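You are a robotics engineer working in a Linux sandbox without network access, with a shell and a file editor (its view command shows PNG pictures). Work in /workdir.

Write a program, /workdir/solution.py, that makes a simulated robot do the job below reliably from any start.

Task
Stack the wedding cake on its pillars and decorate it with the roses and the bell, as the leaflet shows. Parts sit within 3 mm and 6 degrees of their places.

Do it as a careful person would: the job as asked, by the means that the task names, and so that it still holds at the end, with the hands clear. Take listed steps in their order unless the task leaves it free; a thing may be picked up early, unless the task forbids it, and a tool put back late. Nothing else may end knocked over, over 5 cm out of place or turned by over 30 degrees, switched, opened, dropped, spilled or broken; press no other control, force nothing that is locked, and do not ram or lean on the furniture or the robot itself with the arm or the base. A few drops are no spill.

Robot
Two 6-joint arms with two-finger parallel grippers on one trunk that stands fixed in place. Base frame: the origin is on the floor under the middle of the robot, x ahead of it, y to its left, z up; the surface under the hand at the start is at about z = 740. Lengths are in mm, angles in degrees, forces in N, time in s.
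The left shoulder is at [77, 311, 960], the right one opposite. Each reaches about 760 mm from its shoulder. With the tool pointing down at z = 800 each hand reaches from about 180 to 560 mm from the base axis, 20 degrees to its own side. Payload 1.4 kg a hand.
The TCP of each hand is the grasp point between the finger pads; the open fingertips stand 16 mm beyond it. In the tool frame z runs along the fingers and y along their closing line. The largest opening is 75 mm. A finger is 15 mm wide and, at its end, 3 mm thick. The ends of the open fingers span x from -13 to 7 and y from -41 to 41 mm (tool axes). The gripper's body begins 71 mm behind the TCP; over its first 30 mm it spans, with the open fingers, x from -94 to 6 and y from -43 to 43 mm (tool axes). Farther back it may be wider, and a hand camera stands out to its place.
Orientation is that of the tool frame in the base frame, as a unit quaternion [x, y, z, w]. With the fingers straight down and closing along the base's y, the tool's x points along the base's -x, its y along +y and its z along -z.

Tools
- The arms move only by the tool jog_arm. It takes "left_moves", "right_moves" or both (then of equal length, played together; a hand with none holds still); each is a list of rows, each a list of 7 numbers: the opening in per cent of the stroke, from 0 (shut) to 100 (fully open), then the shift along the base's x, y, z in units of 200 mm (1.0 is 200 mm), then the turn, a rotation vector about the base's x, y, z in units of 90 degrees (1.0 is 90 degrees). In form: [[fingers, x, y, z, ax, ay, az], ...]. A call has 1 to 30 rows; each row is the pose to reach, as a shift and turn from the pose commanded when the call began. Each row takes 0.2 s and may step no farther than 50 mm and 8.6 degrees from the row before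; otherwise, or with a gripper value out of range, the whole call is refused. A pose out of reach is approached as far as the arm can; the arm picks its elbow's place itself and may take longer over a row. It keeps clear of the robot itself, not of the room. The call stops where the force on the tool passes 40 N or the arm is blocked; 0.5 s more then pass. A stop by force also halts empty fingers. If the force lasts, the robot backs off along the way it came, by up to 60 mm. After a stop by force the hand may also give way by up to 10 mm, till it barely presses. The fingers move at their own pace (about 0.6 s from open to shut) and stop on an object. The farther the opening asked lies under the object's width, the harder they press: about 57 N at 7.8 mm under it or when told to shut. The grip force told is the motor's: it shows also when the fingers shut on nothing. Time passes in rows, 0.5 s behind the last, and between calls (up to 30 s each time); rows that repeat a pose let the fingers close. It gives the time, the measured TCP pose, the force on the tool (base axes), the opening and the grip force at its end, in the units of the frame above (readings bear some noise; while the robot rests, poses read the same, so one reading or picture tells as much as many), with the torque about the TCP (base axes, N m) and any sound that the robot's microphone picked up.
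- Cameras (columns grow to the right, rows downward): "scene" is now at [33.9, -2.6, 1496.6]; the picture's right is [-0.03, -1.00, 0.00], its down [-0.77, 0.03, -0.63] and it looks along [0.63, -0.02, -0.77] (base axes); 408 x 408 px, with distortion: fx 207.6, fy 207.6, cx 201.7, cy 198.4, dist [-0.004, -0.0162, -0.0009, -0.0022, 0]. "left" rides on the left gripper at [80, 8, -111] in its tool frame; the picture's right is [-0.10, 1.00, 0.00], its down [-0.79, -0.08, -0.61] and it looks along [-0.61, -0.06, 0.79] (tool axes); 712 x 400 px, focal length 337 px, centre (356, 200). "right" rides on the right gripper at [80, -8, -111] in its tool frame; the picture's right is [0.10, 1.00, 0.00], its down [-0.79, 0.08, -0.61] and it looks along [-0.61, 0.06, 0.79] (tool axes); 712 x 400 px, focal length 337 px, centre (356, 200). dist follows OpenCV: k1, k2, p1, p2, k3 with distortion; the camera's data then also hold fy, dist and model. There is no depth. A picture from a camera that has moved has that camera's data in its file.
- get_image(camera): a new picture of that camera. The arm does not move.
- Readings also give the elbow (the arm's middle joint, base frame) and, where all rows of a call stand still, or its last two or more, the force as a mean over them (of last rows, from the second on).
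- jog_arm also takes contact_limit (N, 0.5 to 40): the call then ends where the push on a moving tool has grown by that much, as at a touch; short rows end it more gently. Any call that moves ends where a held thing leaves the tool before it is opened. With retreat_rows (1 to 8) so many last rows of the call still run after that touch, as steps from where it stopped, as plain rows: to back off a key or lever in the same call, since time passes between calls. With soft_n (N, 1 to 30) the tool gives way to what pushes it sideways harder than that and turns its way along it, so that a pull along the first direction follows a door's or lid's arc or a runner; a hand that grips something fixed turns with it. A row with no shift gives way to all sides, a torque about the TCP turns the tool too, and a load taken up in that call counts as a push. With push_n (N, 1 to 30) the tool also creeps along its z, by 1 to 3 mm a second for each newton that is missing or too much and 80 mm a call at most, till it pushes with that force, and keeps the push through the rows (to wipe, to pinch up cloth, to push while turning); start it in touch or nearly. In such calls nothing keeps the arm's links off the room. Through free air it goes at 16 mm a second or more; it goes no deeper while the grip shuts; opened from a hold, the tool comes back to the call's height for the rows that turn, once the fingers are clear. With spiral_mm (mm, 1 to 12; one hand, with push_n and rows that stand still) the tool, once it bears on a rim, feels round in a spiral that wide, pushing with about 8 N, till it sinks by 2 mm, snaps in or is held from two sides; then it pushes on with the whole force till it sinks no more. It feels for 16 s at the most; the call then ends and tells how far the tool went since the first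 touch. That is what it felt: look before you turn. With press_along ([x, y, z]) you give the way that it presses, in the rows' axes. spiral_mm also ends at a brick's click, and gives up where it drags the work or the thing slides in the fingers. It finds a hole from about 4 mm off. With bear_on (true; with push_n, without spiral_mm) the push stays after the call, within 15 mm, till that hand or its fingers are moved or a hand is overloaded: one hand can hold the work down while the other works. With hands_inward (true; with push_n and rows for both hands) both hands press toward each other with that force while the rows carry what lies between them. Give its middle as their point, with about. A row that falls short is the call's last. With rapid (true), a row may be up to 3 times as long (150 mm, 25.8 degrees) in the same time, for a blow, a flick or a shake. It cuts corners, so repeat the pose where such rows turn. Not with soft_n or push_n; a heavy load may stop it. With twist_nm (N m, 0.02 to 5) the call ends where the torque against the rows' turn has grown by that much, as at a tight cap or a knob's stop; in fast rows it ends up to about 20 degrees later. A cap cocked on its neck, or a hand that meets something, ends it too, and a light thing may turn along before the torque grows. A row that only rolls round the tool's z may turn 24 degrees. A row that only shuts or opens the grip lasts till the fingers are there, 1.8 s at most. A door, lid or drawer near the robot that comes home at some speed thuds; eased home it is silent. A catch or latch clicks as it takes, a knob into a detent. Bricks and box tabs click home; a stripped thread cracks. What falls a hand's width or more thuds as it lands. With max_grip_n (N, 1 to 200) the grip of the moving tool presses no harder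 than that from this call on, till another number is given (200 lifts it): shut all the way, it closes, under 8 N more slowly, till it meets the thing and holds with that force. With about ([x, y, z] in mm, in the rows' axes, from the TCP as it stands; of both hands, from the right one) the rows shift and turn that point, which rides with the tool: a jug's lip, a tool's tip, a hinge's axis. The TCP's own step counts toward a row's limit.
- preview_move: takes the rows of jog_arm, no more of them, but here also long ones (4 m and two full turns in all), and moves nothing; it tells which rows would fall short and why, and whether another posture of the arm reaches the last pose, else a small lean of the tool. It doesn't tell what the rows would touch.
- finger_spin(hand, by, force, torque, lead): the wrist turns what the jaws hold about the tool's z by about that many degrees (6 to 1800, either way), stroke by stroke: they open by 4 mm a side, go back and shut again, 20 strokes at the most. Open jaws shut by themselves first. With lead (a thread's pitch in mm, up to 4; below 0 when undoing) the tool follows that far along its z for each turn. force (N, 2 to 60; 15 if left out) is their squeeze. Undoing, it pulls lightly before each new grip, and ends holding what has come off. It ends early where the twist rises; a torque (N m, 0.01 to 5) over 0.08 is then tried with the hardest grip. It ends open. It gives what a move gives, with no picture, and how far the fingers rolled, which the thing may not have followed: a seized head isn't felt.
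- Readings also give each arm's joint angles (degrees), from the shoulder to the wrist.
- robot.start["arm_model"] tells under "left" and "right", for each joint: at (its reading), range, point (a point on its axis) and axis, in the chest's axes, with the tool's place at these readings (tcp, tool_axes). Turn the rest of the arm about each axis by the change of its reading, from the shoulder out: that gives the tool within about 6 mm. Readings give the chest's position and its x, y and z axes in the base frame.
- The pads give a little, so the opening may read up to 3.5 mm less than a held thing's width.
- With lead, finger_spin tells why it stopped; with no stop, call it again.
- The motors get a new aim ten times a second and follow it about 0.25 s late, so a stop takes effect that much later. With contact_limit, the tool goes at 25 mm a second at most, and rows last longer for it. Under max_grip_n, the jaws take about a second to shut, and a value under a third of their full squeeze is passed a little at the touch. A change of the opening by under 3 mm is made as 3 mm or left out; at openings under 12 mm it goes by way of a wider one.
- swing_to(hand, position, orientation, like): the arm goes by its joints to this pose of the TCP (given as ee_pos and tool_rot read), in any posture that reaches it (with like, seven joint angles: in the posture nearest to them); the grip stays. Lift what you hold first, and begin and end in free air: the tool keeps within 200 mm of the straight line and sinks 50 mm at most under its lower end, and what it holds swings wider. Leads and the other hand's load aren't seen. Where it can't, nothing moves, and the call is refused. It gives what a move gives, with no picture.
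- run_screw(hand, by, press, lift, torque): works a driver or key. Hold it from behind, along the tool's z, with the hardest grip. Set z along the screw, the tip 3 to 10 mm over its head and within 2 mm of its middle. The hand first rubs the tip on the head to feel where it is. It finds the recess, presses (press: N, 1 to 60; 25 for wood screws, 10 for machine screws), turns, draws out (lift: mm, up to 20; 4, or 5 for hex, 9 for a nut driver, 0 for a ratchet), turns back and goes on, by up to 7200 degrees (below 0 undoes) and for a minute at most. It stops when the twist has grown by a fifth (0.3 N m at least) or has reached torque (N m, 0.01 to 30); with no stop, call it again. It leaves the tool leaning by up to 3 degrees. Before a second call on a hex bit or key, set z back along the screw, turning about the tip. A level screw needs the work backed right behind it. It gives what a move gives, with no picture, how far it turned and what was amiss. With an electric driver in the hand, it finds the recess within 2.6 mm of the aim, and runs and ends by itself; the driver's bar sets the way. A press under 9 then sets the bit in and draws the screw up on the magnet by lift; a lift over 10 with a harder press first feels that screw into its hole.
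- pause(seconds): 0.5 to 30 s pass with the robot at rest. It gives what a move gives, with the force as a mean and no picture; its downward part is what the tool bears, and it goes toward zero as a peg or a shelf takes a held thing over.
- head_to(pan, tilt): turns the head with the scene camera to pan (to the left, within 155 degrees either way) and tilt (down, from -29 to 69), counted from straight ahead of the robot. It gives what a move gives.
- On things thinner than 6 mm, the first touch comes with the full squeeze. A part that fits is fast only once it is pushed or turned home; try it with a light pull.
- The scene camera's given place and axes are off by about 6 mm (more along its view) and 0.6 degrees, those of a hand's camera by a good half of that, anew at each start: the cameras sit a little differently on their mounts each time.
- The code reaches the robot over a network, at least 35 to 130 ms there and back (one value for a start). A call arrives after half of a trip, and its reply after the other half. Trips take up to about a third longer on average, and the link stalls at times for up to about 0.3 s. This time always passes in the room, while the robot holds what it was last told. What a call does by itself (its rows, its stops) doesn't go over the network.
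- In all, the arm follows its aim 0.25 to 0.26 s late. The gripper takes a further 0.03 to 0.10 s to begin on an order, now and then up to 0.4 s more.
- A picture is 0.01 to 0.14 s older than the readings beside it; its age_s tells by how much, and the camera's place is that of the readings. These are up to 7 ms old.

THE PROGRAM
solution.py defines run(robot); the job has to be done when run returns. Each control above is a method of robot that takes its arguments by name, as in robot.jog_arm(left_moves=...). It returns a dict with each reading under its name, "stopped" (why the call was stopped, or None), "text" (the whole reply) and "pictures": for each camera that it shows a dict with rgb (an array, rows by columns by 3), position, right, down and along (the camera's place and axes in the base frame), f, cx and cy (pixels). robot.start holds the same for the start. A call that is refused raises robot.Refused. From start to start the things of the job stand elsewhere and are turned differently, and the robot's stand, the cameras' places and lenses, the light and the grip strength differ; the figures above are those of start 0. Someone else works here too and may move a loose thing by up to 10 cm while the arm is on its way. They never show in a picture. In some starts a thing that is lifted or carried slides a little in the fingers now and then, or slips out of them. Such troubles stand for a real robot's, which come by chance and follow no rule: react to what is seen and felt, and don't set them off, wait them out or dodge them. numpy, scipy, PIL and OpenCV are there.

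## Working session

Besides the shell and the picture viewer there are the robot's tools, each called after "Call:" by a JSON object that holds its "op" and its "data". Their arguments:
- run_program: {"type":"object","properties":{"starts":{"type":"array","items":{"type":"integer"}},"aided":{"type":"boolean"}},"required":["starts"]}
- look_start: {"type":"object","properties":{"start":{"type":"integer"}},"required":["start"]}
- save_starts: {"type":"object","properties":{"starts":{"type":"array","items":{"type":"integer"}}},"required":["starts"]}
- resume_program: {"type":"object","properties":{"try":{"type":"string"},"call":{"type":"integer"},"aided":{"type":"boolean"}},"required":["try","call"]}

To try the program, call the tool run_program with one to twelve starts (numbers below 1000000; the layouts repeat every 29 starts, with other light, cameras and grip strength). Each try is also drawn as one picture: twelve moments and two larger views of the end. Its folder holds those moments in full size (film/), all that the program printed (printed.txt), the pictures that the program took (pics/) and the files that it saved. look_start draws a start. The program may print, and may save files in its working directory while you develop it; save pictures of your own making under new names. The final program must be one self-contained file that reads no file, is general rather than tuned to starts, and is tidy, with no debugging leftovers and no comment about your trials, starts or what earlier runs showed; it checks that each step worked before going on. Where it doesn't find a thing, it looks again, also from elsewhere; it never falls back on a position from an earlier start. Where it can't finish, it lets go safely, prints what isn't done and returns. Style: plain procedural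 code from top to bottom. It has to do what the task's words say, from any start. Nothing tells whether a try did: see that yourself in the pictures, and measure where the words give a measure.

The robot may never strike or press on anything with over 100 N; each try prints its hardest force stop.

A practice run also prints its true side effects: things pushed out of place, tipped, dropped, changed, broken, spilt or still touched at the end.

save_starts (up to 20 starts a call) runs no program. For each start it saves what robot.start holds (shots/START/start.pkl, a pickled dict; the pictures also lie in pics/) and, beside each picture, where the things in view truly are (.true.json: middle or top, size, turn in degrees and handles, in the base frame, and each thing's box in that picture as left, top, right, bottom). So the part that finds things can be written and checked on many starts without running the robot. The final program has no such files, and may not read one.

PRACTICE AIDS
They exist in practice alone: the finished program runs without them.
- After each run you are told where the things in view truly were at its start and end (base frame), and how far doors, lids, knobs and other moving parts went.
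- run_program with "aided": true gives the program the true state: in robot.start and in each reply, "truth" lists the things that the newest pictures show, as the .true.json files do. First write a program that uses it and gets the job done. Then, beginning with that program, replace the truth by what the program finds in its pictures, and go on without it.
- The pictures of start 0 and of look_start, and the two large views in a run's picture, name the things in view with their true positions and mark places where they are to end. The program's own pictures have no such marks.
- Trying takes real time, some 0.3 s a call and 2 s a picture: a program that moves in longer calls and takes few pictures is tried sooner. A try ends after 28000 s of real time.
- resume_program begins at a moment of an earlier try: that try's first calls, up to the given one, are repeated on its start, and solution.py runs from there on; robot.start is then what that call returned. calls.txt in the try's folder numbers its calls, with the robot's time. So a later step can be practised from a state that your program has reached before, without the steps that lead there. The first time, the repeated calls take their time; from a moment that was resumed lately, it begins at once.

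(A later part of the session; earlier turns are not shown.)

```bash
cd /workdir; cat dev/peg.py
```

```text
# ---------------------------------------------------------------- keeping clear

def hand_points(arm, opening):
    """Balls (x, y, z, radius) in the tool's frame that stand for fingers, gripper and camera."""
    balls = [(x, side * (opening / 2 + thick), z, 0) for z in (15, 5, -5, -20, -35, -52) for side in (1, -1)
             for x in np.linspace(-4.6 - 0.7 * (15.6 - z), 5.6, 4) for thick in (0, 3 + 0.32 * (15.6 - z))]
    balls += [(x, y, z, 0) for x in (-94, -70, -44, -20, 6) for y in (-43, -20, 0, 20, 43) for z in (-71, -101)]
    balls += [(x, y, -72, 0) for x in (-55, -25, 6) for y in (-63, 63)]
    balls += [(-44, 0, z, 35) for z in (-110, -140, -170)] + [(88, 8 * arm["sign"], -120, 24), (45, 0, -130, 10)]
    return np.array(balls, float)


def gap(balls, posts):
    """The least distance from balls (x, y, z, radius) to upright posts (x, y, radius, top)."""
    posts = np.array(posts, float)[:, None]
    beside = np.hypot(balls[:, 0] - posts[..., 0], balls[:, 1] - posts[..., 1]) - posts[..., 2]
    above = balls[:, 2] - posts[..., 3]
    return (np.hypot(np.maximum(beside, 0), np.maximum(above, 0)) + np.minimum(np.maximum(beside, above), 0) - balls[:, 3]).min()


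def clearance(arm, q, opening, posts):
    """How far forearm, hand and load keep from the posts and the robot's shoulders at joint angles q."""
    place, rot, axes, points = chain(arm, q)
    place, rot = true_pose(arm, (place, rot), error_terms(arm, q))
    hand = np.vstack([hand_points(arm, opening), arm["load"]])
    balls = np.vstack([np.c_[place + hand[:, :3] @ rot.T, hand[:, 3]], np.r_[points[4] + 15 * axes[4], 42],
                       np.c_[np.linspace(points[3], points[2], 6), [40] * 6]])
    shoulders = np.hypot(np.maximum(balls[:, 0] - 165, 0), np.maximum(np.abs(balls[:, 2] - 827) - 29, 0)) - balls[:, 3]
    return min(gap(balls, posts), shoulders.min())


def room(arm, place, rot, opening, posts):
    """The clearance at a true pose, or minus infinity if it is out of reach."""
    s = arm["sign"]
    for start in ([0, 45, 100, 20, 90, 0], [-30 * s, 45, 120, 20, 60, -90 * s]):
        goal = to_reading(dict(arm, q=np.radians(start)), place, rot)
        if goal is not None:
            return clearance(arm, goal[2], opening, posts)
    return -np.inf


def bearing(arm, place):
    return np.degrees(np.arctan2(*(place[:2] - arm["points"][0][:2])[::-1]))


def best_attitude(arm, target, height, pad, pitch, opening, posts, reaches):
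    """Of the ways to hold the pads at a height over a target, the one with most room. Returns that room and the tool's axes.

    The target has to stay in the camera's sight, and the hand has to reach each (back, up) of reaches from there.
    """
    best = (-np.inf, None)
    for offset in sorted(range(-120, 121, 12), key=abs):
        heading = bearing(arm, target) + offset
        rot = attitude(heading, pitch)
        place = target + height * UP - pad * rot[:, 2]
        free = room(arm, place, rot, opening, posts)
        farther = place + spin(heading - offset) @ [14, 0, 0]
        if free < -5 or any(room(arm, farther + spin(heading) @ [-back, 0, up], rot, opening, posts) == -np.inf for back, up in reaches):
            continue
        sight = np.c_[np.linspace(target, place + rot @ arm["lens"], 20)[3:], np.zeros(17)]
        free = min(free, gap(sight, posts), 8) - abs(offset) / 60
        if free > best[0]:
            best = (free, rot)
        if best[0] >= 8 - abs(offset) / 60:
            break
    return best


def hole_of(tier, k):
    return tier["top"] + spin(tier["yaw"]) @ tier["holes"][k]


def posts_of(world, without=None):
    """Everything that stands on the table, but for one tier, as upright posts (x, y, radius, top)."""
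    posts = [(0, 0, 0, 0)] + world["racks"]["left"] + world["racks"]["right"]
    for name in set(world["tiers"]) - {without}:
        tier = world["tiers"][name]
        plate, cake, height = TIER_SHAPES[name]
        x, y, top = tier["top"]
        posts += [(x, y, cake, top), (x, y, plate, top - height + (7 if name == "bottom" else 16))]
        posts += [(*hole_of(tier, k)[:2], PARTS[part]["width"] / 2 + 1, top + PARTS[part]["profile"][-1][0]) for k, part in tier["filled"].items()]
    for part, seat in world["stock"]["left"] + world["stock"]["right"]:
        posts.append((*seat[:2], PARTS[part]["width"] / 2 + 1, seat[2] + PARTS[part]["profile"][-1][0]))
    return posts


def park(arm):
    travel(arm, [290, arm["sign"] * 380, 1010], attitude(0, 10))


# ---------------------------------------------------------------- finding tiers and parts with the hands' cameras

def find_holes(view, tier, reach, swing=8):
    """Fit a tier's place and yaw to the empty holes that a picture shows. Returns those holes' numbers."""
    empty = np.array([k for k in range(len(tier["holes"])) if k not in tier["filled"]], int)
    spots = dark_spots(view)
    seen, which = match(on_level(view, spots, tier["top"][2]), tier["holes"][empty], tier["top"], tier["yaw"], reach, swing)

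    def misfit(x):
        holes = tier["holes"][empty[which]] @ spin(tier["yaw"] + x[3]).T + tier["top"] + x[:3]
        return np.r_[(project(view, holes) - spots[seen]).ravel() / 0.4, x / [reach, reach, 1.5, swing / 8]]

    if len(seen) < (1 if reach < 25 else min(3, len(tier["holes"]))):
        return []
    x = least_squares(misfit, np.zeros(4)).x
    tier["top"], tier["yaw"] = tier["top"] + x[:3], tier["yaw"] + x[3]
    return empty[which].tolist()


def find_pillars(view, tier, spans, least=0.04):
    """Fit a tier's place and yaw, within spans, to the gold rings of the pillars on it. Returns whether they show."""
    rings = np.vstack([arc(view, hole_of(tier, k) + height * UP, 9.9, 80, 9) for k, name in tier["filled"].items() for height in PARTS[name]["rings"]])
    score, change = search(view, [(np.minimum(marks_of(view, "gold", 2), 0.2), rings)], tier["top"], spans)
    print("  rings %.3f" % score, change)  #D
    if score > least:
        tier["top"], tier["yaw"] = tier["top"] + change[:3], tier["yaw"] + change[3]
    return score > least


def look_at(arm, point, distance, offset=0):
    """A picture of a point from about this distance, taken from a free place turned by offset about it."""
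    choices, arm["opening"] = [], 75
    for pitch in range(10, 56, 5):
        rot = attitude(bearing(arm, point) + offset, pitch)
        place = point - rot @ (arm["lens"] + arm["mount_axes"] @ [0, -0.27 * distance, distance])
        place[2] = max(place[2], point[2] + 60 + max(0, distance - 200) / 2)
        choices.append((min(room(arm, place, rot, 75, posts_of(arm["world"])), 15) - abs(pitch - distance / 15) / 100, place, rot))
    travel(arm, *max(choices, key=lambda choice: choice[0])[1:])
    return look(arm)


def survey(robot, world):
    """Find anew from the head the tiers that stand on the table; those on the bottom tier go with it."""
    standing = [name for name, tier in world["tiers"].items() if tier["top"][2] < BOTTOM_TOP + 30]
    places = find_tiers(head_view(robot), standing)
    print("survey", places)  #D
    for name, tier in world["tiers"].items():
        place = places.get(name if name in standing else "bottom")
        if place is not None:
            tier["top"] = np.r_[place + world["head error"], tier["top"][2]]


def find_tier(arm, tier):
    """Look at a tier's top from near by and fit its place and yaw."""
    for offset in (0, 0, 25 * arm["sign"], -25 * arm["sign"]):
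        for distance, reach, swing in ((200, 45, 46), (170, 10, 8)):
            view = look_at(arm, tier["top"], distance, offset)
            if len(tier["filled"]) <= max(len(tier["holes"]) - 3, 0):
                seen = find_holes(view, tier, reach, swing)
            else:
                seen = find_pillars(view, tier, [reach / 2, reach / 2, 4, swing / 2])
            print("find", tier["name"], seen, tier["top"], round(tier["yaw"], 1))  #D
            if not seen:
                break
        else:
            return
        park(arm)
        survey(arm["robot"], arm["world"])
    raise Failed("the %s tier is not to be seen" % tier["name"])


def find_stock(views, level, middle, along):
    """The parts, each with its seat, that stand in the rack with this level, middle and axes."""
    names = [name for name in PARTS if PARTS[name]["rack"] == level]
    found = [(*find_standing(view, PARTS[name], middle + along @ shift, 16), name)
             for view in views for name in names for shift in np.mgrid[-105:106:30, -45:46:30, :1].reshape(3, -1).T]
    view, stock = views[0], []
    for score, seat, name in sorted(found, key=lambda item: -item[0]):
        centre = project(view, seat + UP * PARTS[name]["profile"][-1][0] / 2)
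        if score > 0.35 and all(norm(seat - other) > 30 and norm(centre - at) > 22 for _, other, at in stock):
            stock.append((name, seat, centre))
            print("  stock", name, "%.2f" % score, seat.round())  #D
    steps = np.abs([(a[1] - b[1]) @ along for a in stock for b in stock if a is not b]).reshape(-1, 3)
    lengths, spacing = np.hypot(steps[:, 0], steps[:, 1])[steps[:, 1] < 25], PARTS[names[0]]["spacing"]
    scale = (lengths @ (spacing * np.round(lengths / spacing)) + 5000) / (lengths @ lengths + 5000)
    return [(name, view["at"] + (seat - view["at"]) * scale) for name, seat, _ in stock]


def take_stock(arm, level, offset):
    """Look over the rack on the arm's side, from a place turned by offset about it, and list the parts that stand in it."""
    park(arm)
    rack = find_rack(head_view(arm["robot"]), arm["sign"])
    if rack is None:
        arm["robot"].head_to(pan=20 * arm["sign"] + offset / 2, tilt=50)
        return
    (x, y), sides, angle = cv2.minAreaRect(rack.astype(np.float32))
    middle, along = np.array([x, y, level]), spin(angle if sides[0] > sides[1] else angle + 90)
    arm["world"]["racks"][arm["side"]] = [(*(middle + along @ [u, v, 0])[:2], 33, level) for u in (-78, -39, 0, 39, 78) for v in (-24, 24)]
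    view = look_at(arm, middle, 270, offset)
    set_fingers(arm, 0, rows=4, max_grip_n=200)
    arm["world"]["stock"][arm["side"]] = find_stock([view, look(arm)], level, middle, along)


# ---------------------------------------------------------------- planting pillars, roses and the bell

def hover_height(tier):
    return 14 + max([PARTS[name]["profile"][-1][0] for name in tier["filled"].values()] + [20])


def planting_attitude(arm, part, hold, pitch, tier, k):
    lift = hover_height(tier) - part["profile"][0][0]
    return best_attitude(arm, hole_of(tier, k), hold, part["pad"], pitch, part["width"] + 10, posts_of(arm["world"]), [(0, lift + 6), (25, lift)])


def plan_planting(arm, name, seat, tier, k):
    """The height and the pitch at which to grip a part, and the tool's axes for taking and for planting it."""
    part, best = PARTS[name], (-np.inf,)
    stem, top = -part["profile"][0][0], part["profile"][-1][0]
    others = [post for post in posts_of(arm["world"]) if norm(post[:2] - seat[:2]) > 1]
    for pitch in range(part["pitch"], 58, 3):
        rot = attitude(0, pitch)
        camera = {"at": rot @ (arm["lens"] - part["pad"] * UP), "axes": rot @ arm["mount_axes"], "f": 337, "middle": np.array([356, 200])}
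        hold = next((hold for hold in range(part["hold"], 18, -2) if project(camera, -(hold + stem) * UP)[1] > 26), min(part["hold"], 19))
        taking = best_attitude(arm, seat, hold, part["pad"], pitch, part["width"] + 22, others, [(0, stem + 16), (0, top + 14), (40, stem + top + 14)])
        if taking[0] < 0:
            continue
        planting = planting_attitude(arm, part, hold, pitch, tier, k)
        free = min(taking[0], planting[0])
        if free > best[0] + 0.5:
            best = (free, hold, pitch, taking[1], planting[1])
        if free > 2.5:
            break
    if best[0] < 0:
        raise Failed("there is no way to bring the %s to its place" % name)
    print("plan", name, k, "room %.1f hold %d pitch %d" % best[:3], [round(np.degrees(np.arctan2(-r[0, 1], r[1, 1]))) for r in best[3:]])  #D
    return best[1:]


def holding(arm, part):
    return abs(arm["width"] - part["width"]) < 6


def release(arm, opening):
    glide(arm, true_pose(arm), learn=0)
    set_fingers(arm, opening, rows=4)
    arm["load"] = np.zeros((0, 4))


def take(arm, part, seat, hold, rot):
    """Draw a part out of its rack. Returns its seat and axis in the tool's frame, or None."""
    stem, top = -part["profile"][0][0], part["profile"][-1][0]
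    back = -np.cross(rot[:, 1], UP)

    def pose(offset):
        return seat + hold * UP - part["pad"] * rot[:, 2] + offset, rot

    above = (top - hold + 30) * UP
    arm["opening"] = part["width"] + 22
    travel(arm, *pose(above + 25 * UP + 45 * back))
    for offset, reach in ((above + 35 * back, 18), (above - 12 * UP + 8 * back, 8)):
        glide(arm, pose(offset), step=20)
        score, seat = find_standing(look(arm), part, seat, reach)
        print("  stand %.2f" % score, seat)  #D
        if score < 0.22:
            glide(arm, pose(above + 25 * UP + 45 * back), step=20)
            return None
    glide(arm, pose(above - 16 * UP), pose(0), step=5, learn=0)
    set_fingers(arm, 0, rows=7, max_grip_n=part["force"])
    place, axes = true_pose(arm)
    grip = (axes.T @ (seat - place) * [1, 0, 1], axes.T @ UP)
    if holding(arm, part):
        arm["load"] = np.array([(*(grip[0] + height * grip[1]), radius) for height, radius in part["profile"]])
        glide(arm, (place + (stem + 12) * UP, axes), (place + (stem + top + 12) * UP + 42 * back, axes), learn=0)
    print("  took", arm["width"], grip[0])  #D
    if holding(arm, part):
        return grip
    release(arm, part["width"] + 22)
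    glide(arm, pose(above + 25 * UP), step=20)
    return None


def plant(arm, part, grip, tier, k, rot):
    """Bring the held part's tip into a hole, lower it and let go. Returns whether it went in."""
    stem, top = -part["profile"][0][0], part["profile"][-1][0]

    def pose(offset):
        axes = turn(np.cross(rot @ grip[1], UP)) @ rot
        return hole_of(tier, k) + offset - axes @ (grip[0] - stem * grip[1]), axes

    def tip():
        place, axes = true_pose(arm)
        return place + axes @ (grip[0] - stem * grip[1]) - hole_of(tier, k)

    sight = grip[0] - stem * grip[1] - arm["lens"]
    ray = rot @ sight / norm(sight)
    ahead, aside = np.cross(rot[:, 1], UP), rot[:, 1]
    high, low = hover_height(tier), 0.05 * norm(sight) / norm(ray[:2])
    grip = (grip[0] - sight / norm(sight) * arm["depth"] / ray[2], grip[1])
    travel(arm, *pose(ray / ray[2] * high + 20 * arm["sign"] * rot[:, 1]))
    for attempt, (short, beside) in enumerate([(1, 0), (1, 0), (1, 0), (2.2, 0), (1, 0.8), (1, -0.8), (0, 0), (2.2, 0.8), (2.2, -0.8)]):
        view = look(arm)
        score, grip = find_held(view, part, grip, 3 if part["rings"] and attempt < 2 else 0.3)
        seen = find_holes(view, tier, 8) or attempt == 0 and find_holes(view, tier, 20)
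        print("  held %.2f" % score, grip[0], grip[1] * 57.3, view["tipfit"], "holes", seen, hole_of(tier, k), arm["width"])  #D
        if not holding(arm, part) or score < 0.12 or not seen:
            break
        aim = beside * aside - short * ahead
        if attempt == 0:
            glide(arm, pose(aim + high * UP), step=15)
        else:
            for height in np.linspace(low, 4, 4)[1:]:
                left = glide(arm, pose(aim + height * UP), step=0.7)
            glide(arm, pose(aim - 5.5 * UP), step=0.7, learn=0)
            if tip()[2] < -2.5:
                glide(arm, pose(tip() * [1, 1, 0] - 14 * UP), step=2, learn=0)
            touch = tip()
            print("  start", left, "touch", touch @ np.c_[ahead, aside, UP])  #D
            if touch[2] < -8:
                rest = glide(arm, pose(touch * [1, 1, 0] - (stem - 1) * UP), step=4, learn=0)
                print("  rest", rest)  #D
                release(arm, part["width"] + 10)
                place, axes = true_pose(arm)
                lift = max(high, top + 14) + 16 - (place[2] - tier["top"][2])
                glide(arm, (place + lift * UP, axes), (place + (lift + 10) * UP + 20 * ray / ray[2] * [1, 1, 0], axes), step=15)
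                return True
            deeper = np.clip(touch[2] + 1.5, -3, 3)
            grip = (grip[0] - sight / norm(sight) * deeper / ray[2], grip[1])
            arm["depth"] = np.clip(arm["depth"] + 0.7 * deeper, -4, 4)
            glide(arm, pose(aim + (low + 8) * UP), learn=0)
        glide(arm, pose(aim + low * UP), step=4)
    place, axes = true_pose(arm)
    glide(arm, (place + max(high - tip()[2], 1) * UP, axes), learn=0)
    return False


def decorate(arm, helper, name, tier, k):
    """Take a part from its rack and plant it in a tier's hole. The helper looks for the tier if it has gone astray."""
    part, stock = PARTS[name], arm["world"]["stock"]
    for offset in (0, 0, 0, 20, -20):
        if name not in [other for other, _ in stock[arm["side"]]]:
            take_stock(arm, part["rack"], offset)
        seats = [seat for other, seat in stock[arm["side"]] if other == name]
        if seats:
            seat = max(seats, key=lambda seat: norm(seat - arm["points"][0]))
            hold, pitch, taking, planting = plan_planting(arm, name, seat, tier, k)
            grip = take(arm, part, seat, hold, taking)
            stock[arm["side"]] = [item for item in stock[arm["side"]] if grip and item[1] is not seat]
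            if grip:
                break
    else:
        raise Failed("no %s could be taken" % name)
    for attempt in range(3):
        if planting is not None and plant(arm, part, grip, tier, k, planting):
            break
        if not holding(arm, part) or attempt == 2:
            raise Failed("the %s did not go in" % name)
        park(arm)
        find_tier(helper, tier)
        park(helper)
        planting = planting_attitude(arm, part, hold, pitch, tier, k)[1]
    view = look(arm)
    seen = find_holes(view, tier, 8)
    score, seat = find_standing(view, part, hole_of(tier, k), 8)
    print("  check %.2f" % score, seat - hole_of(tier, k), k in seen)  #D
    if k in seen and score < 0.1:
        raise Failed("the %s does not stand in its hole" % name)
    tier["filled"][k] = name
```

```bash
cd /workdir; cat dev/cal.py dev/parts.py dev/scene.py dev/main.py
```

```text
def calibrate(arms, cake, yaw):
    """Fit both arms' errors to pictures of the bottom tier's holes. Returns the tier's place and yaw."""
    sightings = []
    for arm in arms:
        s, views, whites = arm["sign"], [], []
        set_fingers(arm, 75, rows=1)
        for x, y, z, heading, pitch in [(-20, 90, 950, -70, 15), (-30, 80, 885, -65, 30), (-50, 30, 920, -30, 10), (-60, 0, 880, 0, 18), (-80, 30, 910, 15, 5)]:
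            place = np.array([cake[0] + x, cake[1] + s * y, z])
            pitch = next(p for p in range(pitch, 60, 4) if to_reading(arm, place, attitude(s * heading, p)))
            travel(arm, place, attitude(s * heading, pitch))
            views.append(look(arm))
        travel(arm, [300, s * 330, 980], attitude(0, 10))
        find_lens(arm, views)
        for view in views:
            view = placed(arm, view, arm["errors"])
            spots = dark_spots(view)
            seen, holes = match(on_level(view, spots, BOTTOM_TOP), BOTTOM_HOLES, cake, yaw, 45, 60)
            if len(seen) >= 4:
                sightings.append((arms.index(arm), view, spots[seen], holes))
                around = cv2.blur(view["rgb"], (5, 5))[tuple(np.clip(spots[seen] + [18, 0], 0, [711, 399]).astype(int).T[::-1])]
                whites += list(around / around[:, 1:2])
        if sum(sighting[0] == arms.index(arm) for sighting in sightings) < 4:
            print("few", [(s[0], len(s[3])) for s in sightings])  #D
            return None
        arm["white"] = np.median(whites, axis=0).astype(np.float32)
    prior = np.r_[arms[0]["errors"], arms[1]["errors"], cake[:2], yaw]
    spread = np.r_[np.tile(np.r_[[0.6, 1, 1, 1, 1, 2], 0.01, 0.04, 0.05, 0.2, 0.4, 0.4, 0.025, [0.3] * 3], 2), 15, 15, 30]
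    play_spread = np.r_[0.4, 0.4, 0.3, np.radians([0.1, 0.1, 0.15])]

    def misfit(x):
        values = prior + x[:35] * spread
        holes = BOTTOM_HOLES @ spin(values[34]).T + [values[32], values[33], BOTTOM_TOP]
        parts = [x]
        for (k, view, spots, which), loose in zip(sightings, x[35:].reshape(-1, 6) * play_spread):
            view = placed(arms[k], view, values[16 * k:16 * k + 16])
            view = dict(view, at=view["at"] + loose[:3], axes=turn(loose[3:]) @ view["axes"])
            parts.append((project(view, holes[which]) - spots).ravel() / 0.3)
        return np.concatenate(parts)

    fit = least_squares(misfit, np.zeros(35 + 6 * len(sightings)), loss="soft_l1", f_scale=2, max_nfev=15)
    values = prior + fit.x[:35] * spread
    if fit.cost > 100:
        print("bad", fit.cost)  #D
        return None
    arms[0]["errors"], arms[1]["errors"] = values[:16], values[16:32]
    print("cal", [(s[0], len(s[3])) for s in sightings], fit.cost, values[32:], "\n", values[:16], arms[0]["lens"], "\n", values[16:32], arms[1]["lens"])  #D
    return np.array([values[32], values[33], BOTTOM_TOP]), values[34]


# ---------------------------------------------------------------- round parts in pictures

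def pillar_profile(spike, height):
    return [(-spike, 1.0), (7 - spike, 3.6), (0, 3.6), (0, 9.4), (3, 9.4), (3, 7), (height - 15, 7), (height - 15, 9.4), (height, 9.4)]


ROSE_PROFILE = [(-22, 0.5), (-18, 2.1), (0, 2.1), (0, 7.6), (8, 10.6), (17, 12.8), (21, 8.5)]
BELL_PROFILE = [(-22, 0.5), (-18, 2.1), (0, 2.1), (0, 17), (3, 16), (10, 12.2), (22, 10.4), (28, 8), (31, 3), (33, 3), (36, 4.2), (39, 2)]
GREEN = (-0.27, -0.53, 0.4)
WOOD = (0.3, -0.55, 0.55)
PILLAR = {"colour": "white", "rack": 790, "spacing": 52, "width": 18.5, "pad": 0, "pitch": 6, "force": 30}
ROSE = {"profile": ROSE_PROFILE, "rings": (), "stem": GREEN, "rack": 770, "spacing": 60, "width": 27, "hold": 17, "pad": 3, "pitch": 6, "force": 20}
PARTS = {
    "tall pillar": dict(PILLAR, profile=pillar_profile(44, 50), rings=(3.0, 35.3), hold=41),
    "short pillar": dict(PILLAR, profile=pillar_profile(33, 30), rings=(3.0, 15.3), hold=22),
    "red rose": dict(ROSE, colour=(1.3, -0.1, 0.7)),
    "pink rose": dict(ROSE, colour=(0.55, 0.1, 0.45)),
    "yellow rose": dict(ROSE, colour=(0.12, -1.15, 0.6)),
    "bell": dict(ROSE, profile=BELL_PROFILE, colour=(0.3, -1.15, 0.6), stem=None, width=23, hold=19, pad=10, pitch=33),
}


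def likeness(view, colour):
    """How well each pixel fits a colour: white, gold, or one given by redness, blueness and spread."""
    rgb = view["rgb"] / view["white"]
    if colour == "white":
        return np.clip((3 * rgb[..., 2] - 2 * rgb[..., 1]) / 170, -0.2, 1.3)
    if colour == "gold":
        return np.clip(1.5 * np.log((rgb.min(2, where=[True, True, False], initial=999) + 30) / (rgb[..., 2] + 30)), 0, 1.3)
    logs = np.log(cv2.GaussianBlur(rgb, (0, 0), 0.7) + 8)
    redness, blueness = np.minimum(logs[..., 0] - logs[..., 1], 1.3), np.maximum(logs[..., 2] - logs[..., 1], -1.15)
    near = 1 - np.hypot(redness - colour[0], blueness - colour[1]) / colour[2]
    return np.clip(1.5 * near, 0, 1) * np.clip((rgb.max(2) - 25) / 30, 0, 1)


def edges(image, blur=4):
    return cv2.GaussianBlur(image, (0, 0), 0.7) - cv2.GaussianBlur(image, (0, 0), blur)


def outline(view, part, seat, axis):
    """Polygons in the picture that cover the part's stem, its body and its gold rings."""
    side = np.cross(axis, view["at"] - seat)
    side /= norm(side)
    angles = np.linspace(0, 2 * np.pi, 24, endpoint=False)
    circle = np.outer(np.cos(angles), side) + np.outer(np.sin(angles), np.cross(side, axis))
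    count = len(part["profile"])
    sizes = np.array(part["profile"] + [(height + edge, 9.9) for height in part["rings"] for edge in (0.9, -0.9)], float)
    circles = project(view, seat + sizes[:, :1, None] * axis + sizes[:, 1:, None] * circle).astype(np.float32)
    hulls = [cv2.convexHull(np.vstack(circles[k:k + 2]))[:, 0] for k in range(count - 1)]
    rings = [np.vstack([circles[k, :13], circles[k + 1, 12::-1]]) for k in range(count, len(circles), 2)]
    mouth = [project(view, seat + part["profile"][-1][0] * axis + 6 * circle)] if rings else []
    return {"stem": hulls[:2], "body": hulls[3:], "rings": rings, "mouth": mouth}


def stencil(filled, cut, corner, size):
    canvas = np.zeros((size[1] * 4, size[0] * 4), np.uint8)
    for polygons, value in ((filled, 255), (cut, 0)):
        for polygon in polygons:
            cv2.fillPoly(canvas, [np.round((polygon - corner + 0.375) * 64).astype(np.int32)], value, shift=4)
    return cv2.resize(canvas, tuple(size), interpolation=cv2.INTER_AREA).astype(np.float32) / 255


def frame(polygons, margin):
    points = np.vstack(polygons)
    corner = np.floor(points.min(0)).astype(int) - margin
    return corner, np.ceil(points.max(0)).astype(int) + margin - corner


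def crop(image, corner, size):
    return cv2.warpAffine(image, np.float32([[1, 0, -corner[0]], [0, 1, -corner[1]]]), tuple(size), flags=cv2.INTER_NEAREST)


def slide(marks, filled, cut, reach, blur):
    """How well a stencil fits a picture's marks at each shift up to reach (pixels)."""
    corner, size = frame(filled, 3 * blur)
    shape = stencil(filled, cut, corner, size)
    piece = crop(marks, corner - reach, size + 2 * reach)
    scores = [cv2.matchTemplate(layer, shape, cv2.TM_CCORR) for layer in cv2.split(piece)]
    return (scores[0] if len(scores) == 1 else np.linalg.norm(scores, axis=0)) / (shape * edges(shape, blur)).sum()


def peak(scores):
    _, score, _, (x, y) = cv2.minMaxLoc(cv2.resize(scores, None, fx=8, fy=8, interpolation=cv2.INTER_CUBIC))
    return score, (np.array([x, y]) + 0.5) / 8 - len(scores) / 2


def marks_of(view, colour, blur):
    """A picture's edges in one colour, worked out once."""
    key = ("marks", colour, blur)
    if key not in view:
        view[key] = edges(likeness(view, colour), blur)
    return view[key]


def features(view, part, seat, axis, reach):
    """Heights along the part of what shows best on it, each with its scores for shifts up to reach."""
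    shape = outline(view, part, seat, axis)
    if part["rings"]:
        return [(height, slide(marks_of(view, "gold", 2), [ring], [], reach, 2)) for height, ring in zip(part["rings"], shape["rings"])]
    found = [(part["profile"][-1][0] / 2, slide(marks_of(view, part["colour"], 4), shape["body"], [], reach, 4))]
    if part["stem"]:
        found.append((part["profile"][0][0] / 2, slide(marks_of(view, part["stem"], 4), shape["stem"], shape["body"], reach, 4)))
    return found


def find_standing(view, part, seat, reach):
    """Look for an upright part within reach (mm) of a place. Returns how well it shows, and its place."""
    middle = UP * part["profile"][-1][0] / 2
    for distance in (reach, 3):
        pixels = int(distance * view["f"] / norm(seat - view["at"])) + 2
        shape = outline(view, part, seat, UP)
        score, step = peak(slide(marks_of(view, part["colour"], 4), shape["body"], shape["rings"] + shape["mouth"], pixels, 4))
        seat = on_level(view, project(view, seat + middle) + step, seat[2] + middle[2]) - middle
    return score, seat


def find_held(view, part, grip, doubt):
    """Fit the part's seat and axis in the tool's frame, starting from grip. Returns how well it shows, and the new grip.

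    Its distance from the camera may change by about doubt (mm).
    """
    place, rot = view["tool"]
    tip = part["profile"][0][0]
    sight = grip[0] + tip * grip[1] - rot.T @ (view["at"] - place)
    sight /= norm(sight)
    across = np.array([[sight[2], 0, -sight[0]], [0, 1, 0], sight])

    def posed(x):
        swing = turn(np.radians([x[3], x[4], 0]))
        return swing @ grip[0] + x[:3] @ across, swing @ grip[1]

    def pixel(x, height):
        seat, axis = posed(x)
        return project(view, place + rot @ (seat + height * axis))

    def fitted(x, seen):
        return least_squares(lambda x: np.r_[np.ravel([(pixel(x, h) - at) / error for h, at, error in seen]), x / [2, 2, doubt, 2.5, 2.5]], x).x

    x, error = np.zeros(5), 0.4 if part["rings"] else 2.5
    found = features(view, part, place + rot @ grip[0], rot @ grip[1], 28)
    _, step = peak(sum(cv2.GaussianBlur(cv2.dilate(scores, np.ones((9, 1))), (0, 0), 1) for _, scores in found))
    x = fitted(x, [(height, pixel(x, height) + step, error) for height, _ in found])
    for reach in (7, 3):
        seat, axis = posed(x)
        peaks = [(height, *peak(scores)) for height, scores in features(view, part, place + rot @ seat, rot @ axis, reach)]
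        seen = [(height, pixel(x, height) + step, error) for height, _, step in peaks]
        x = fitted(x, seen)
    seat, axis = posed(x)
    shape = outline(view, part, place + rot @ seat, rot @ axis)
    corner, size = np.round(pixel(x, tip)).astype(int) - [11, 6], np.array([23, 22 if part["rings"] else 14])
    piece = crop(view["rgb"][..., 2], corner - 8, size + 16)
    fit, step = peak(-cv2.matchTemplate(piece, cv2.GaussianBlur(stencil(shape["stem"], [], corner, size), (0, 0), 0.8), cv2.TM_CCOEFF_NORMED))
    view["tipfit"] = (round(fit, 2), step)  #D
    if fit > 0.85 and np.abs(step).max() < 7.5:
        x = fitted(x, seen + [(tip, pixel(x, tip) + step, 0.3)])
    return min(score for _, score, _ in peaks), posed(x)


def arc(view, centre, radius, span, count):
    """Points of a level circle about centre, on the side that faces the camera."""
    toward = view["at"] - centre
    angles = np.arctan2(toward[1], toward[0]) + np.radians(np.linspace(-span, span, count))
    return centre + radius * np.c_[np.cos(angles), np.sin(angles), 0 * angles]


def search(view, layers, origin, spans):
    """The shift and yaw about origin, within spans, that bring points onto their marks. Layers are (marks, points).

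    Returns the mean of the marks there, and that shift and yaw.
    """
    best, grid = np.zeros(4), np.mgrid[[slice(-1, 1.01, 0.2 if span else 3) for span in spans]].reshape(4, -1).T * spans
    while True:
        step = 0.2 * np.abs(grid[:, :2]).max() * view["f"] / norm(origin - view["at"])
        tried, total = best + grid, 0
        for marks, points in layers:
            local = points - origin
            flat = (local[:, 0] + 1j * local[:, 1]) * np.exp(1j * np.radians(tried[:, 3:]))
            moved = np.dstack([flat.real, flat.imag, 0 * flat.real + local[:, 2]]) + origin + tried[:, None, :3]
            wide = cv2.GaussianBlur(cv2.dilate(marks, np.ones((int(step / 3) * 2 + 1,) * 2)), (0, 0), 0.1 + step / 4)
            total += cv2.remap(wide, project(view, moved).astype(np.float32), None, cv2.INTER_LINEAR).mean(1)
        best, grid = tried[total.argmax()], grid * 0.4
        if step < 0.3:
            return total.max() / len(layers), best


# ---------------------------------------------------------------- the table from the head

TIER_SHAPES = {"bottom": (118, 100, 76.5), "middle": (72, 60, 66), "top": (42, 30, 56)}


def head_view(robot):
    """A picture from the head, freed of distortion and balanced on the white of the cake."""
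    picture = robot.get_image(camera="scene")["pictures"]["scene"]
    lens = np.array([[picture["f"], 0, picture["cx"] - 0.5], [0, picture.get("fy", picture["f"]), picture["cy"] - 0.5], [0, 0, 1]])
    plain = np.array([[2 * picture["f"], 0, 400], [0, 2 * picture["f"], 400], [0, 0, 1]])
    rgb = cv2.remap(picture["rgb"], *cv2.initUndistortRectifyMap(lens, np.array(picture.get("dist", [0.0] * 5)), None, plain, (800, 800), cv2.CV_32FC1), cv2.INTER_CUBIC)
    view = {"rgb": rgb.astype(np.float32), "f": 2 * picture["f"], "middle": np.array([400.0, 400.0]), "at": np.array(picture["position"], float),
            "axes": tidy(np.c_[picture["right"], picture["down"], picture["along"]])}
    view["ground"] = on_level(view, np.dstack(np.meshgrid(np.arange(800), np.arange(800))), TABLE + 30)
    x, y = view["ground"][..., 0], view["ground"][..., 1]
    middle = view["rgb"][(x > 280) & (x < 560) & (np.abs(y) < 300)]
    view["white"] = np.median(middle[middle.min(1) > np.percentile(middle.min(1), 88)], axis=0) / 230
    view["table"] = (x > 230) & (x < 780) & (np.abs(y) < 560)
    return view


def find_tiers(view, names):
    """Places (x, y) of the named tiers that stand on the table, the larger first."""
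    pale = (view["rgb"] / view["white"]).min(2)
    ground = np.median(pale[view["table"]])
    white, found = np.clip((pale - ground) / (205 - ground), 0, 1), {}
    for name in names:
        plate, cake, height = TIER_SHAPES[name]
        part = {"profile": [(0, 1)] * 3 + [(8, plate), (12, plate), (12, cake), (height, cake)], "rings": ()}
        marks, best = edges(white, 8), (0, None)
        for x, y in np.mgrid[300:601:100, -400:401:100].reshape(2, -1).T:
            seat = np.array([x, y, TABLE])
            for reach in (35, 5):
                score, step = peak(slide(marks, outline(view, part, seat, UP)["body"], [], reach, 8))
                seat = on_level(view, project(view, seat + 25 * UP) + step, TABLE + 25) - 25 * UP
            if score > best[0] and 220 < seat[0] < 640:
                best = (score, seat)
        if best[0] < 0.3:
            continue
        found[name] = best[1][:2]
        white *= 1 - cv2.dilate(stencil(outline(view, part, best[1], UP)["body"], [], np.zeros(2), (800, 800)), np.ones((5, 5)))
    return found


def find_rack(view, sign):
    """Points (x, y) of the wooden rack on one side of the table, or None."""
    wood = ((likeness(view, WOOD) > 0.5) & view["table"] & (sign * view["ground"][..., 1] > 0)).astype(np.uint8)
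    wood = cv2.morphologyEx(cv2.morphologyEx(wood, cv2.MORPH_OPEN, np.ones((3, 3))), cv2.MORPH_CLOSE, np.ones((9, 9)))
    count, labels, boxes, _ = cv2.connectedComponentsWithStats(wood)
    if count < 2 or boxes[1:, 4].max() < 500:
        return None
    return view["ground"][labels == 1 + boxes[1:, 4].argmax()][:, :2]


# ---------------------------------------------------------------- the job

ROSE_ORDER = ["yellow rose", "pink rose", "red rose", "red rose", "pink rose", "yellow rose"]


def new_tier(name, place, yaw, holes):
    return {"name": name, "top": np.array([place[0], place[1], TABLE + TIER_SHAPES[name][2]]), "yaw": yaw, "holes": holes, "filled": {}}


def prepare(robot, world, left, right):
    """Find the three tiers, and calibrate both arms on the bottom one while it stands still."""
    for pan, tilt in ((0, 55), (0, 55), (0, 55), (10, 50), (-10, 50)):
        robot.head_to(pan=pan, tilt=tilt)
        park(right)
        park(left)
        places = find_tiers(head_view(robot), TIER_SHAPES)
        print("head", places)  #D
        fitted = calibrate([right, left], places["bottom"], 0) if len(places) == 3 else None
        if fitted and norm(find_tiers(head_view(robot), ["bottom"]).get("bottom", 0) - places["bottom"]) < 4:
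            break
    else:
        raise Failed("the cake was not found")
    world["head error"] = fitted[0][:2] - places["bottom"]
    for name, yaw, holes in (("bottom", fitted[1], BOTTOM_HOLES), ("middle", 0, MIDDLE_HOLES), ("top", 0, np.zeros((1, 3)))):
        world["tiers"][name] = new_tier(name, places[name] + world["head error"], yaw, holes)


def set_pillars(arm, helper, name, tier):
    for k in sorted(range(4), key=lambda k: -norm(hole_of(tier, k) - arm["points"][0])):
        decorate(arm, helper, name, tier, k)
    park(arm)


def run(robot):
    world = {"tiers": {}, "stock": {"left": [], "right": []}, "racks": {"left": [], "right": []}}
    left, right, tiers = new_arm(robot, "left", world), new_arm(robot, "right", world), world["tiers"]
    to_do = ["tall pillars", "roses", "middle tier", "short pillars", "top tier", "bell"]
    try:
        prepare(robot, world, left, right)
        mark("prepared", left, right, W=world)  #D
        set_pillars(left, right, "tall pillar", tiers["bottom"])
        to_do.remove("tall pillars")
        mark("tall", left, right, W=world)  #D
        for k, name in enumerate(ROSE_ORDER, 4):
            decorate(right, left, name, tiers["bottom"], k)
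        park(right)
        to_do.remove("roses")
        mark("roses", left, right, W=world)  #D
        stack_middle([left, right])
        to_do.remove("middle tier")
        mark("middle", left, right, W=world)  #D
        set_pillars(left, right, "short pillar", tiers["middle"])
        to_do.remove("short pillars")
        mark("shorts", left, right, W=world)  #D
        stack_top(right)
        to_do.remove("top tier")
        mark("top", left, right, W=world)  #D
        decorate(right, left, "bell", tiers["top"], 0)
        to_do.remove("bell")
        park(right)
    except (Failed, robot.Refused) as reason:
        print("Stopped, as %s. Not done: %s." % (reason, ", ".join(to_do)))
        mark("stopped", left, right, W=world)  #D
```

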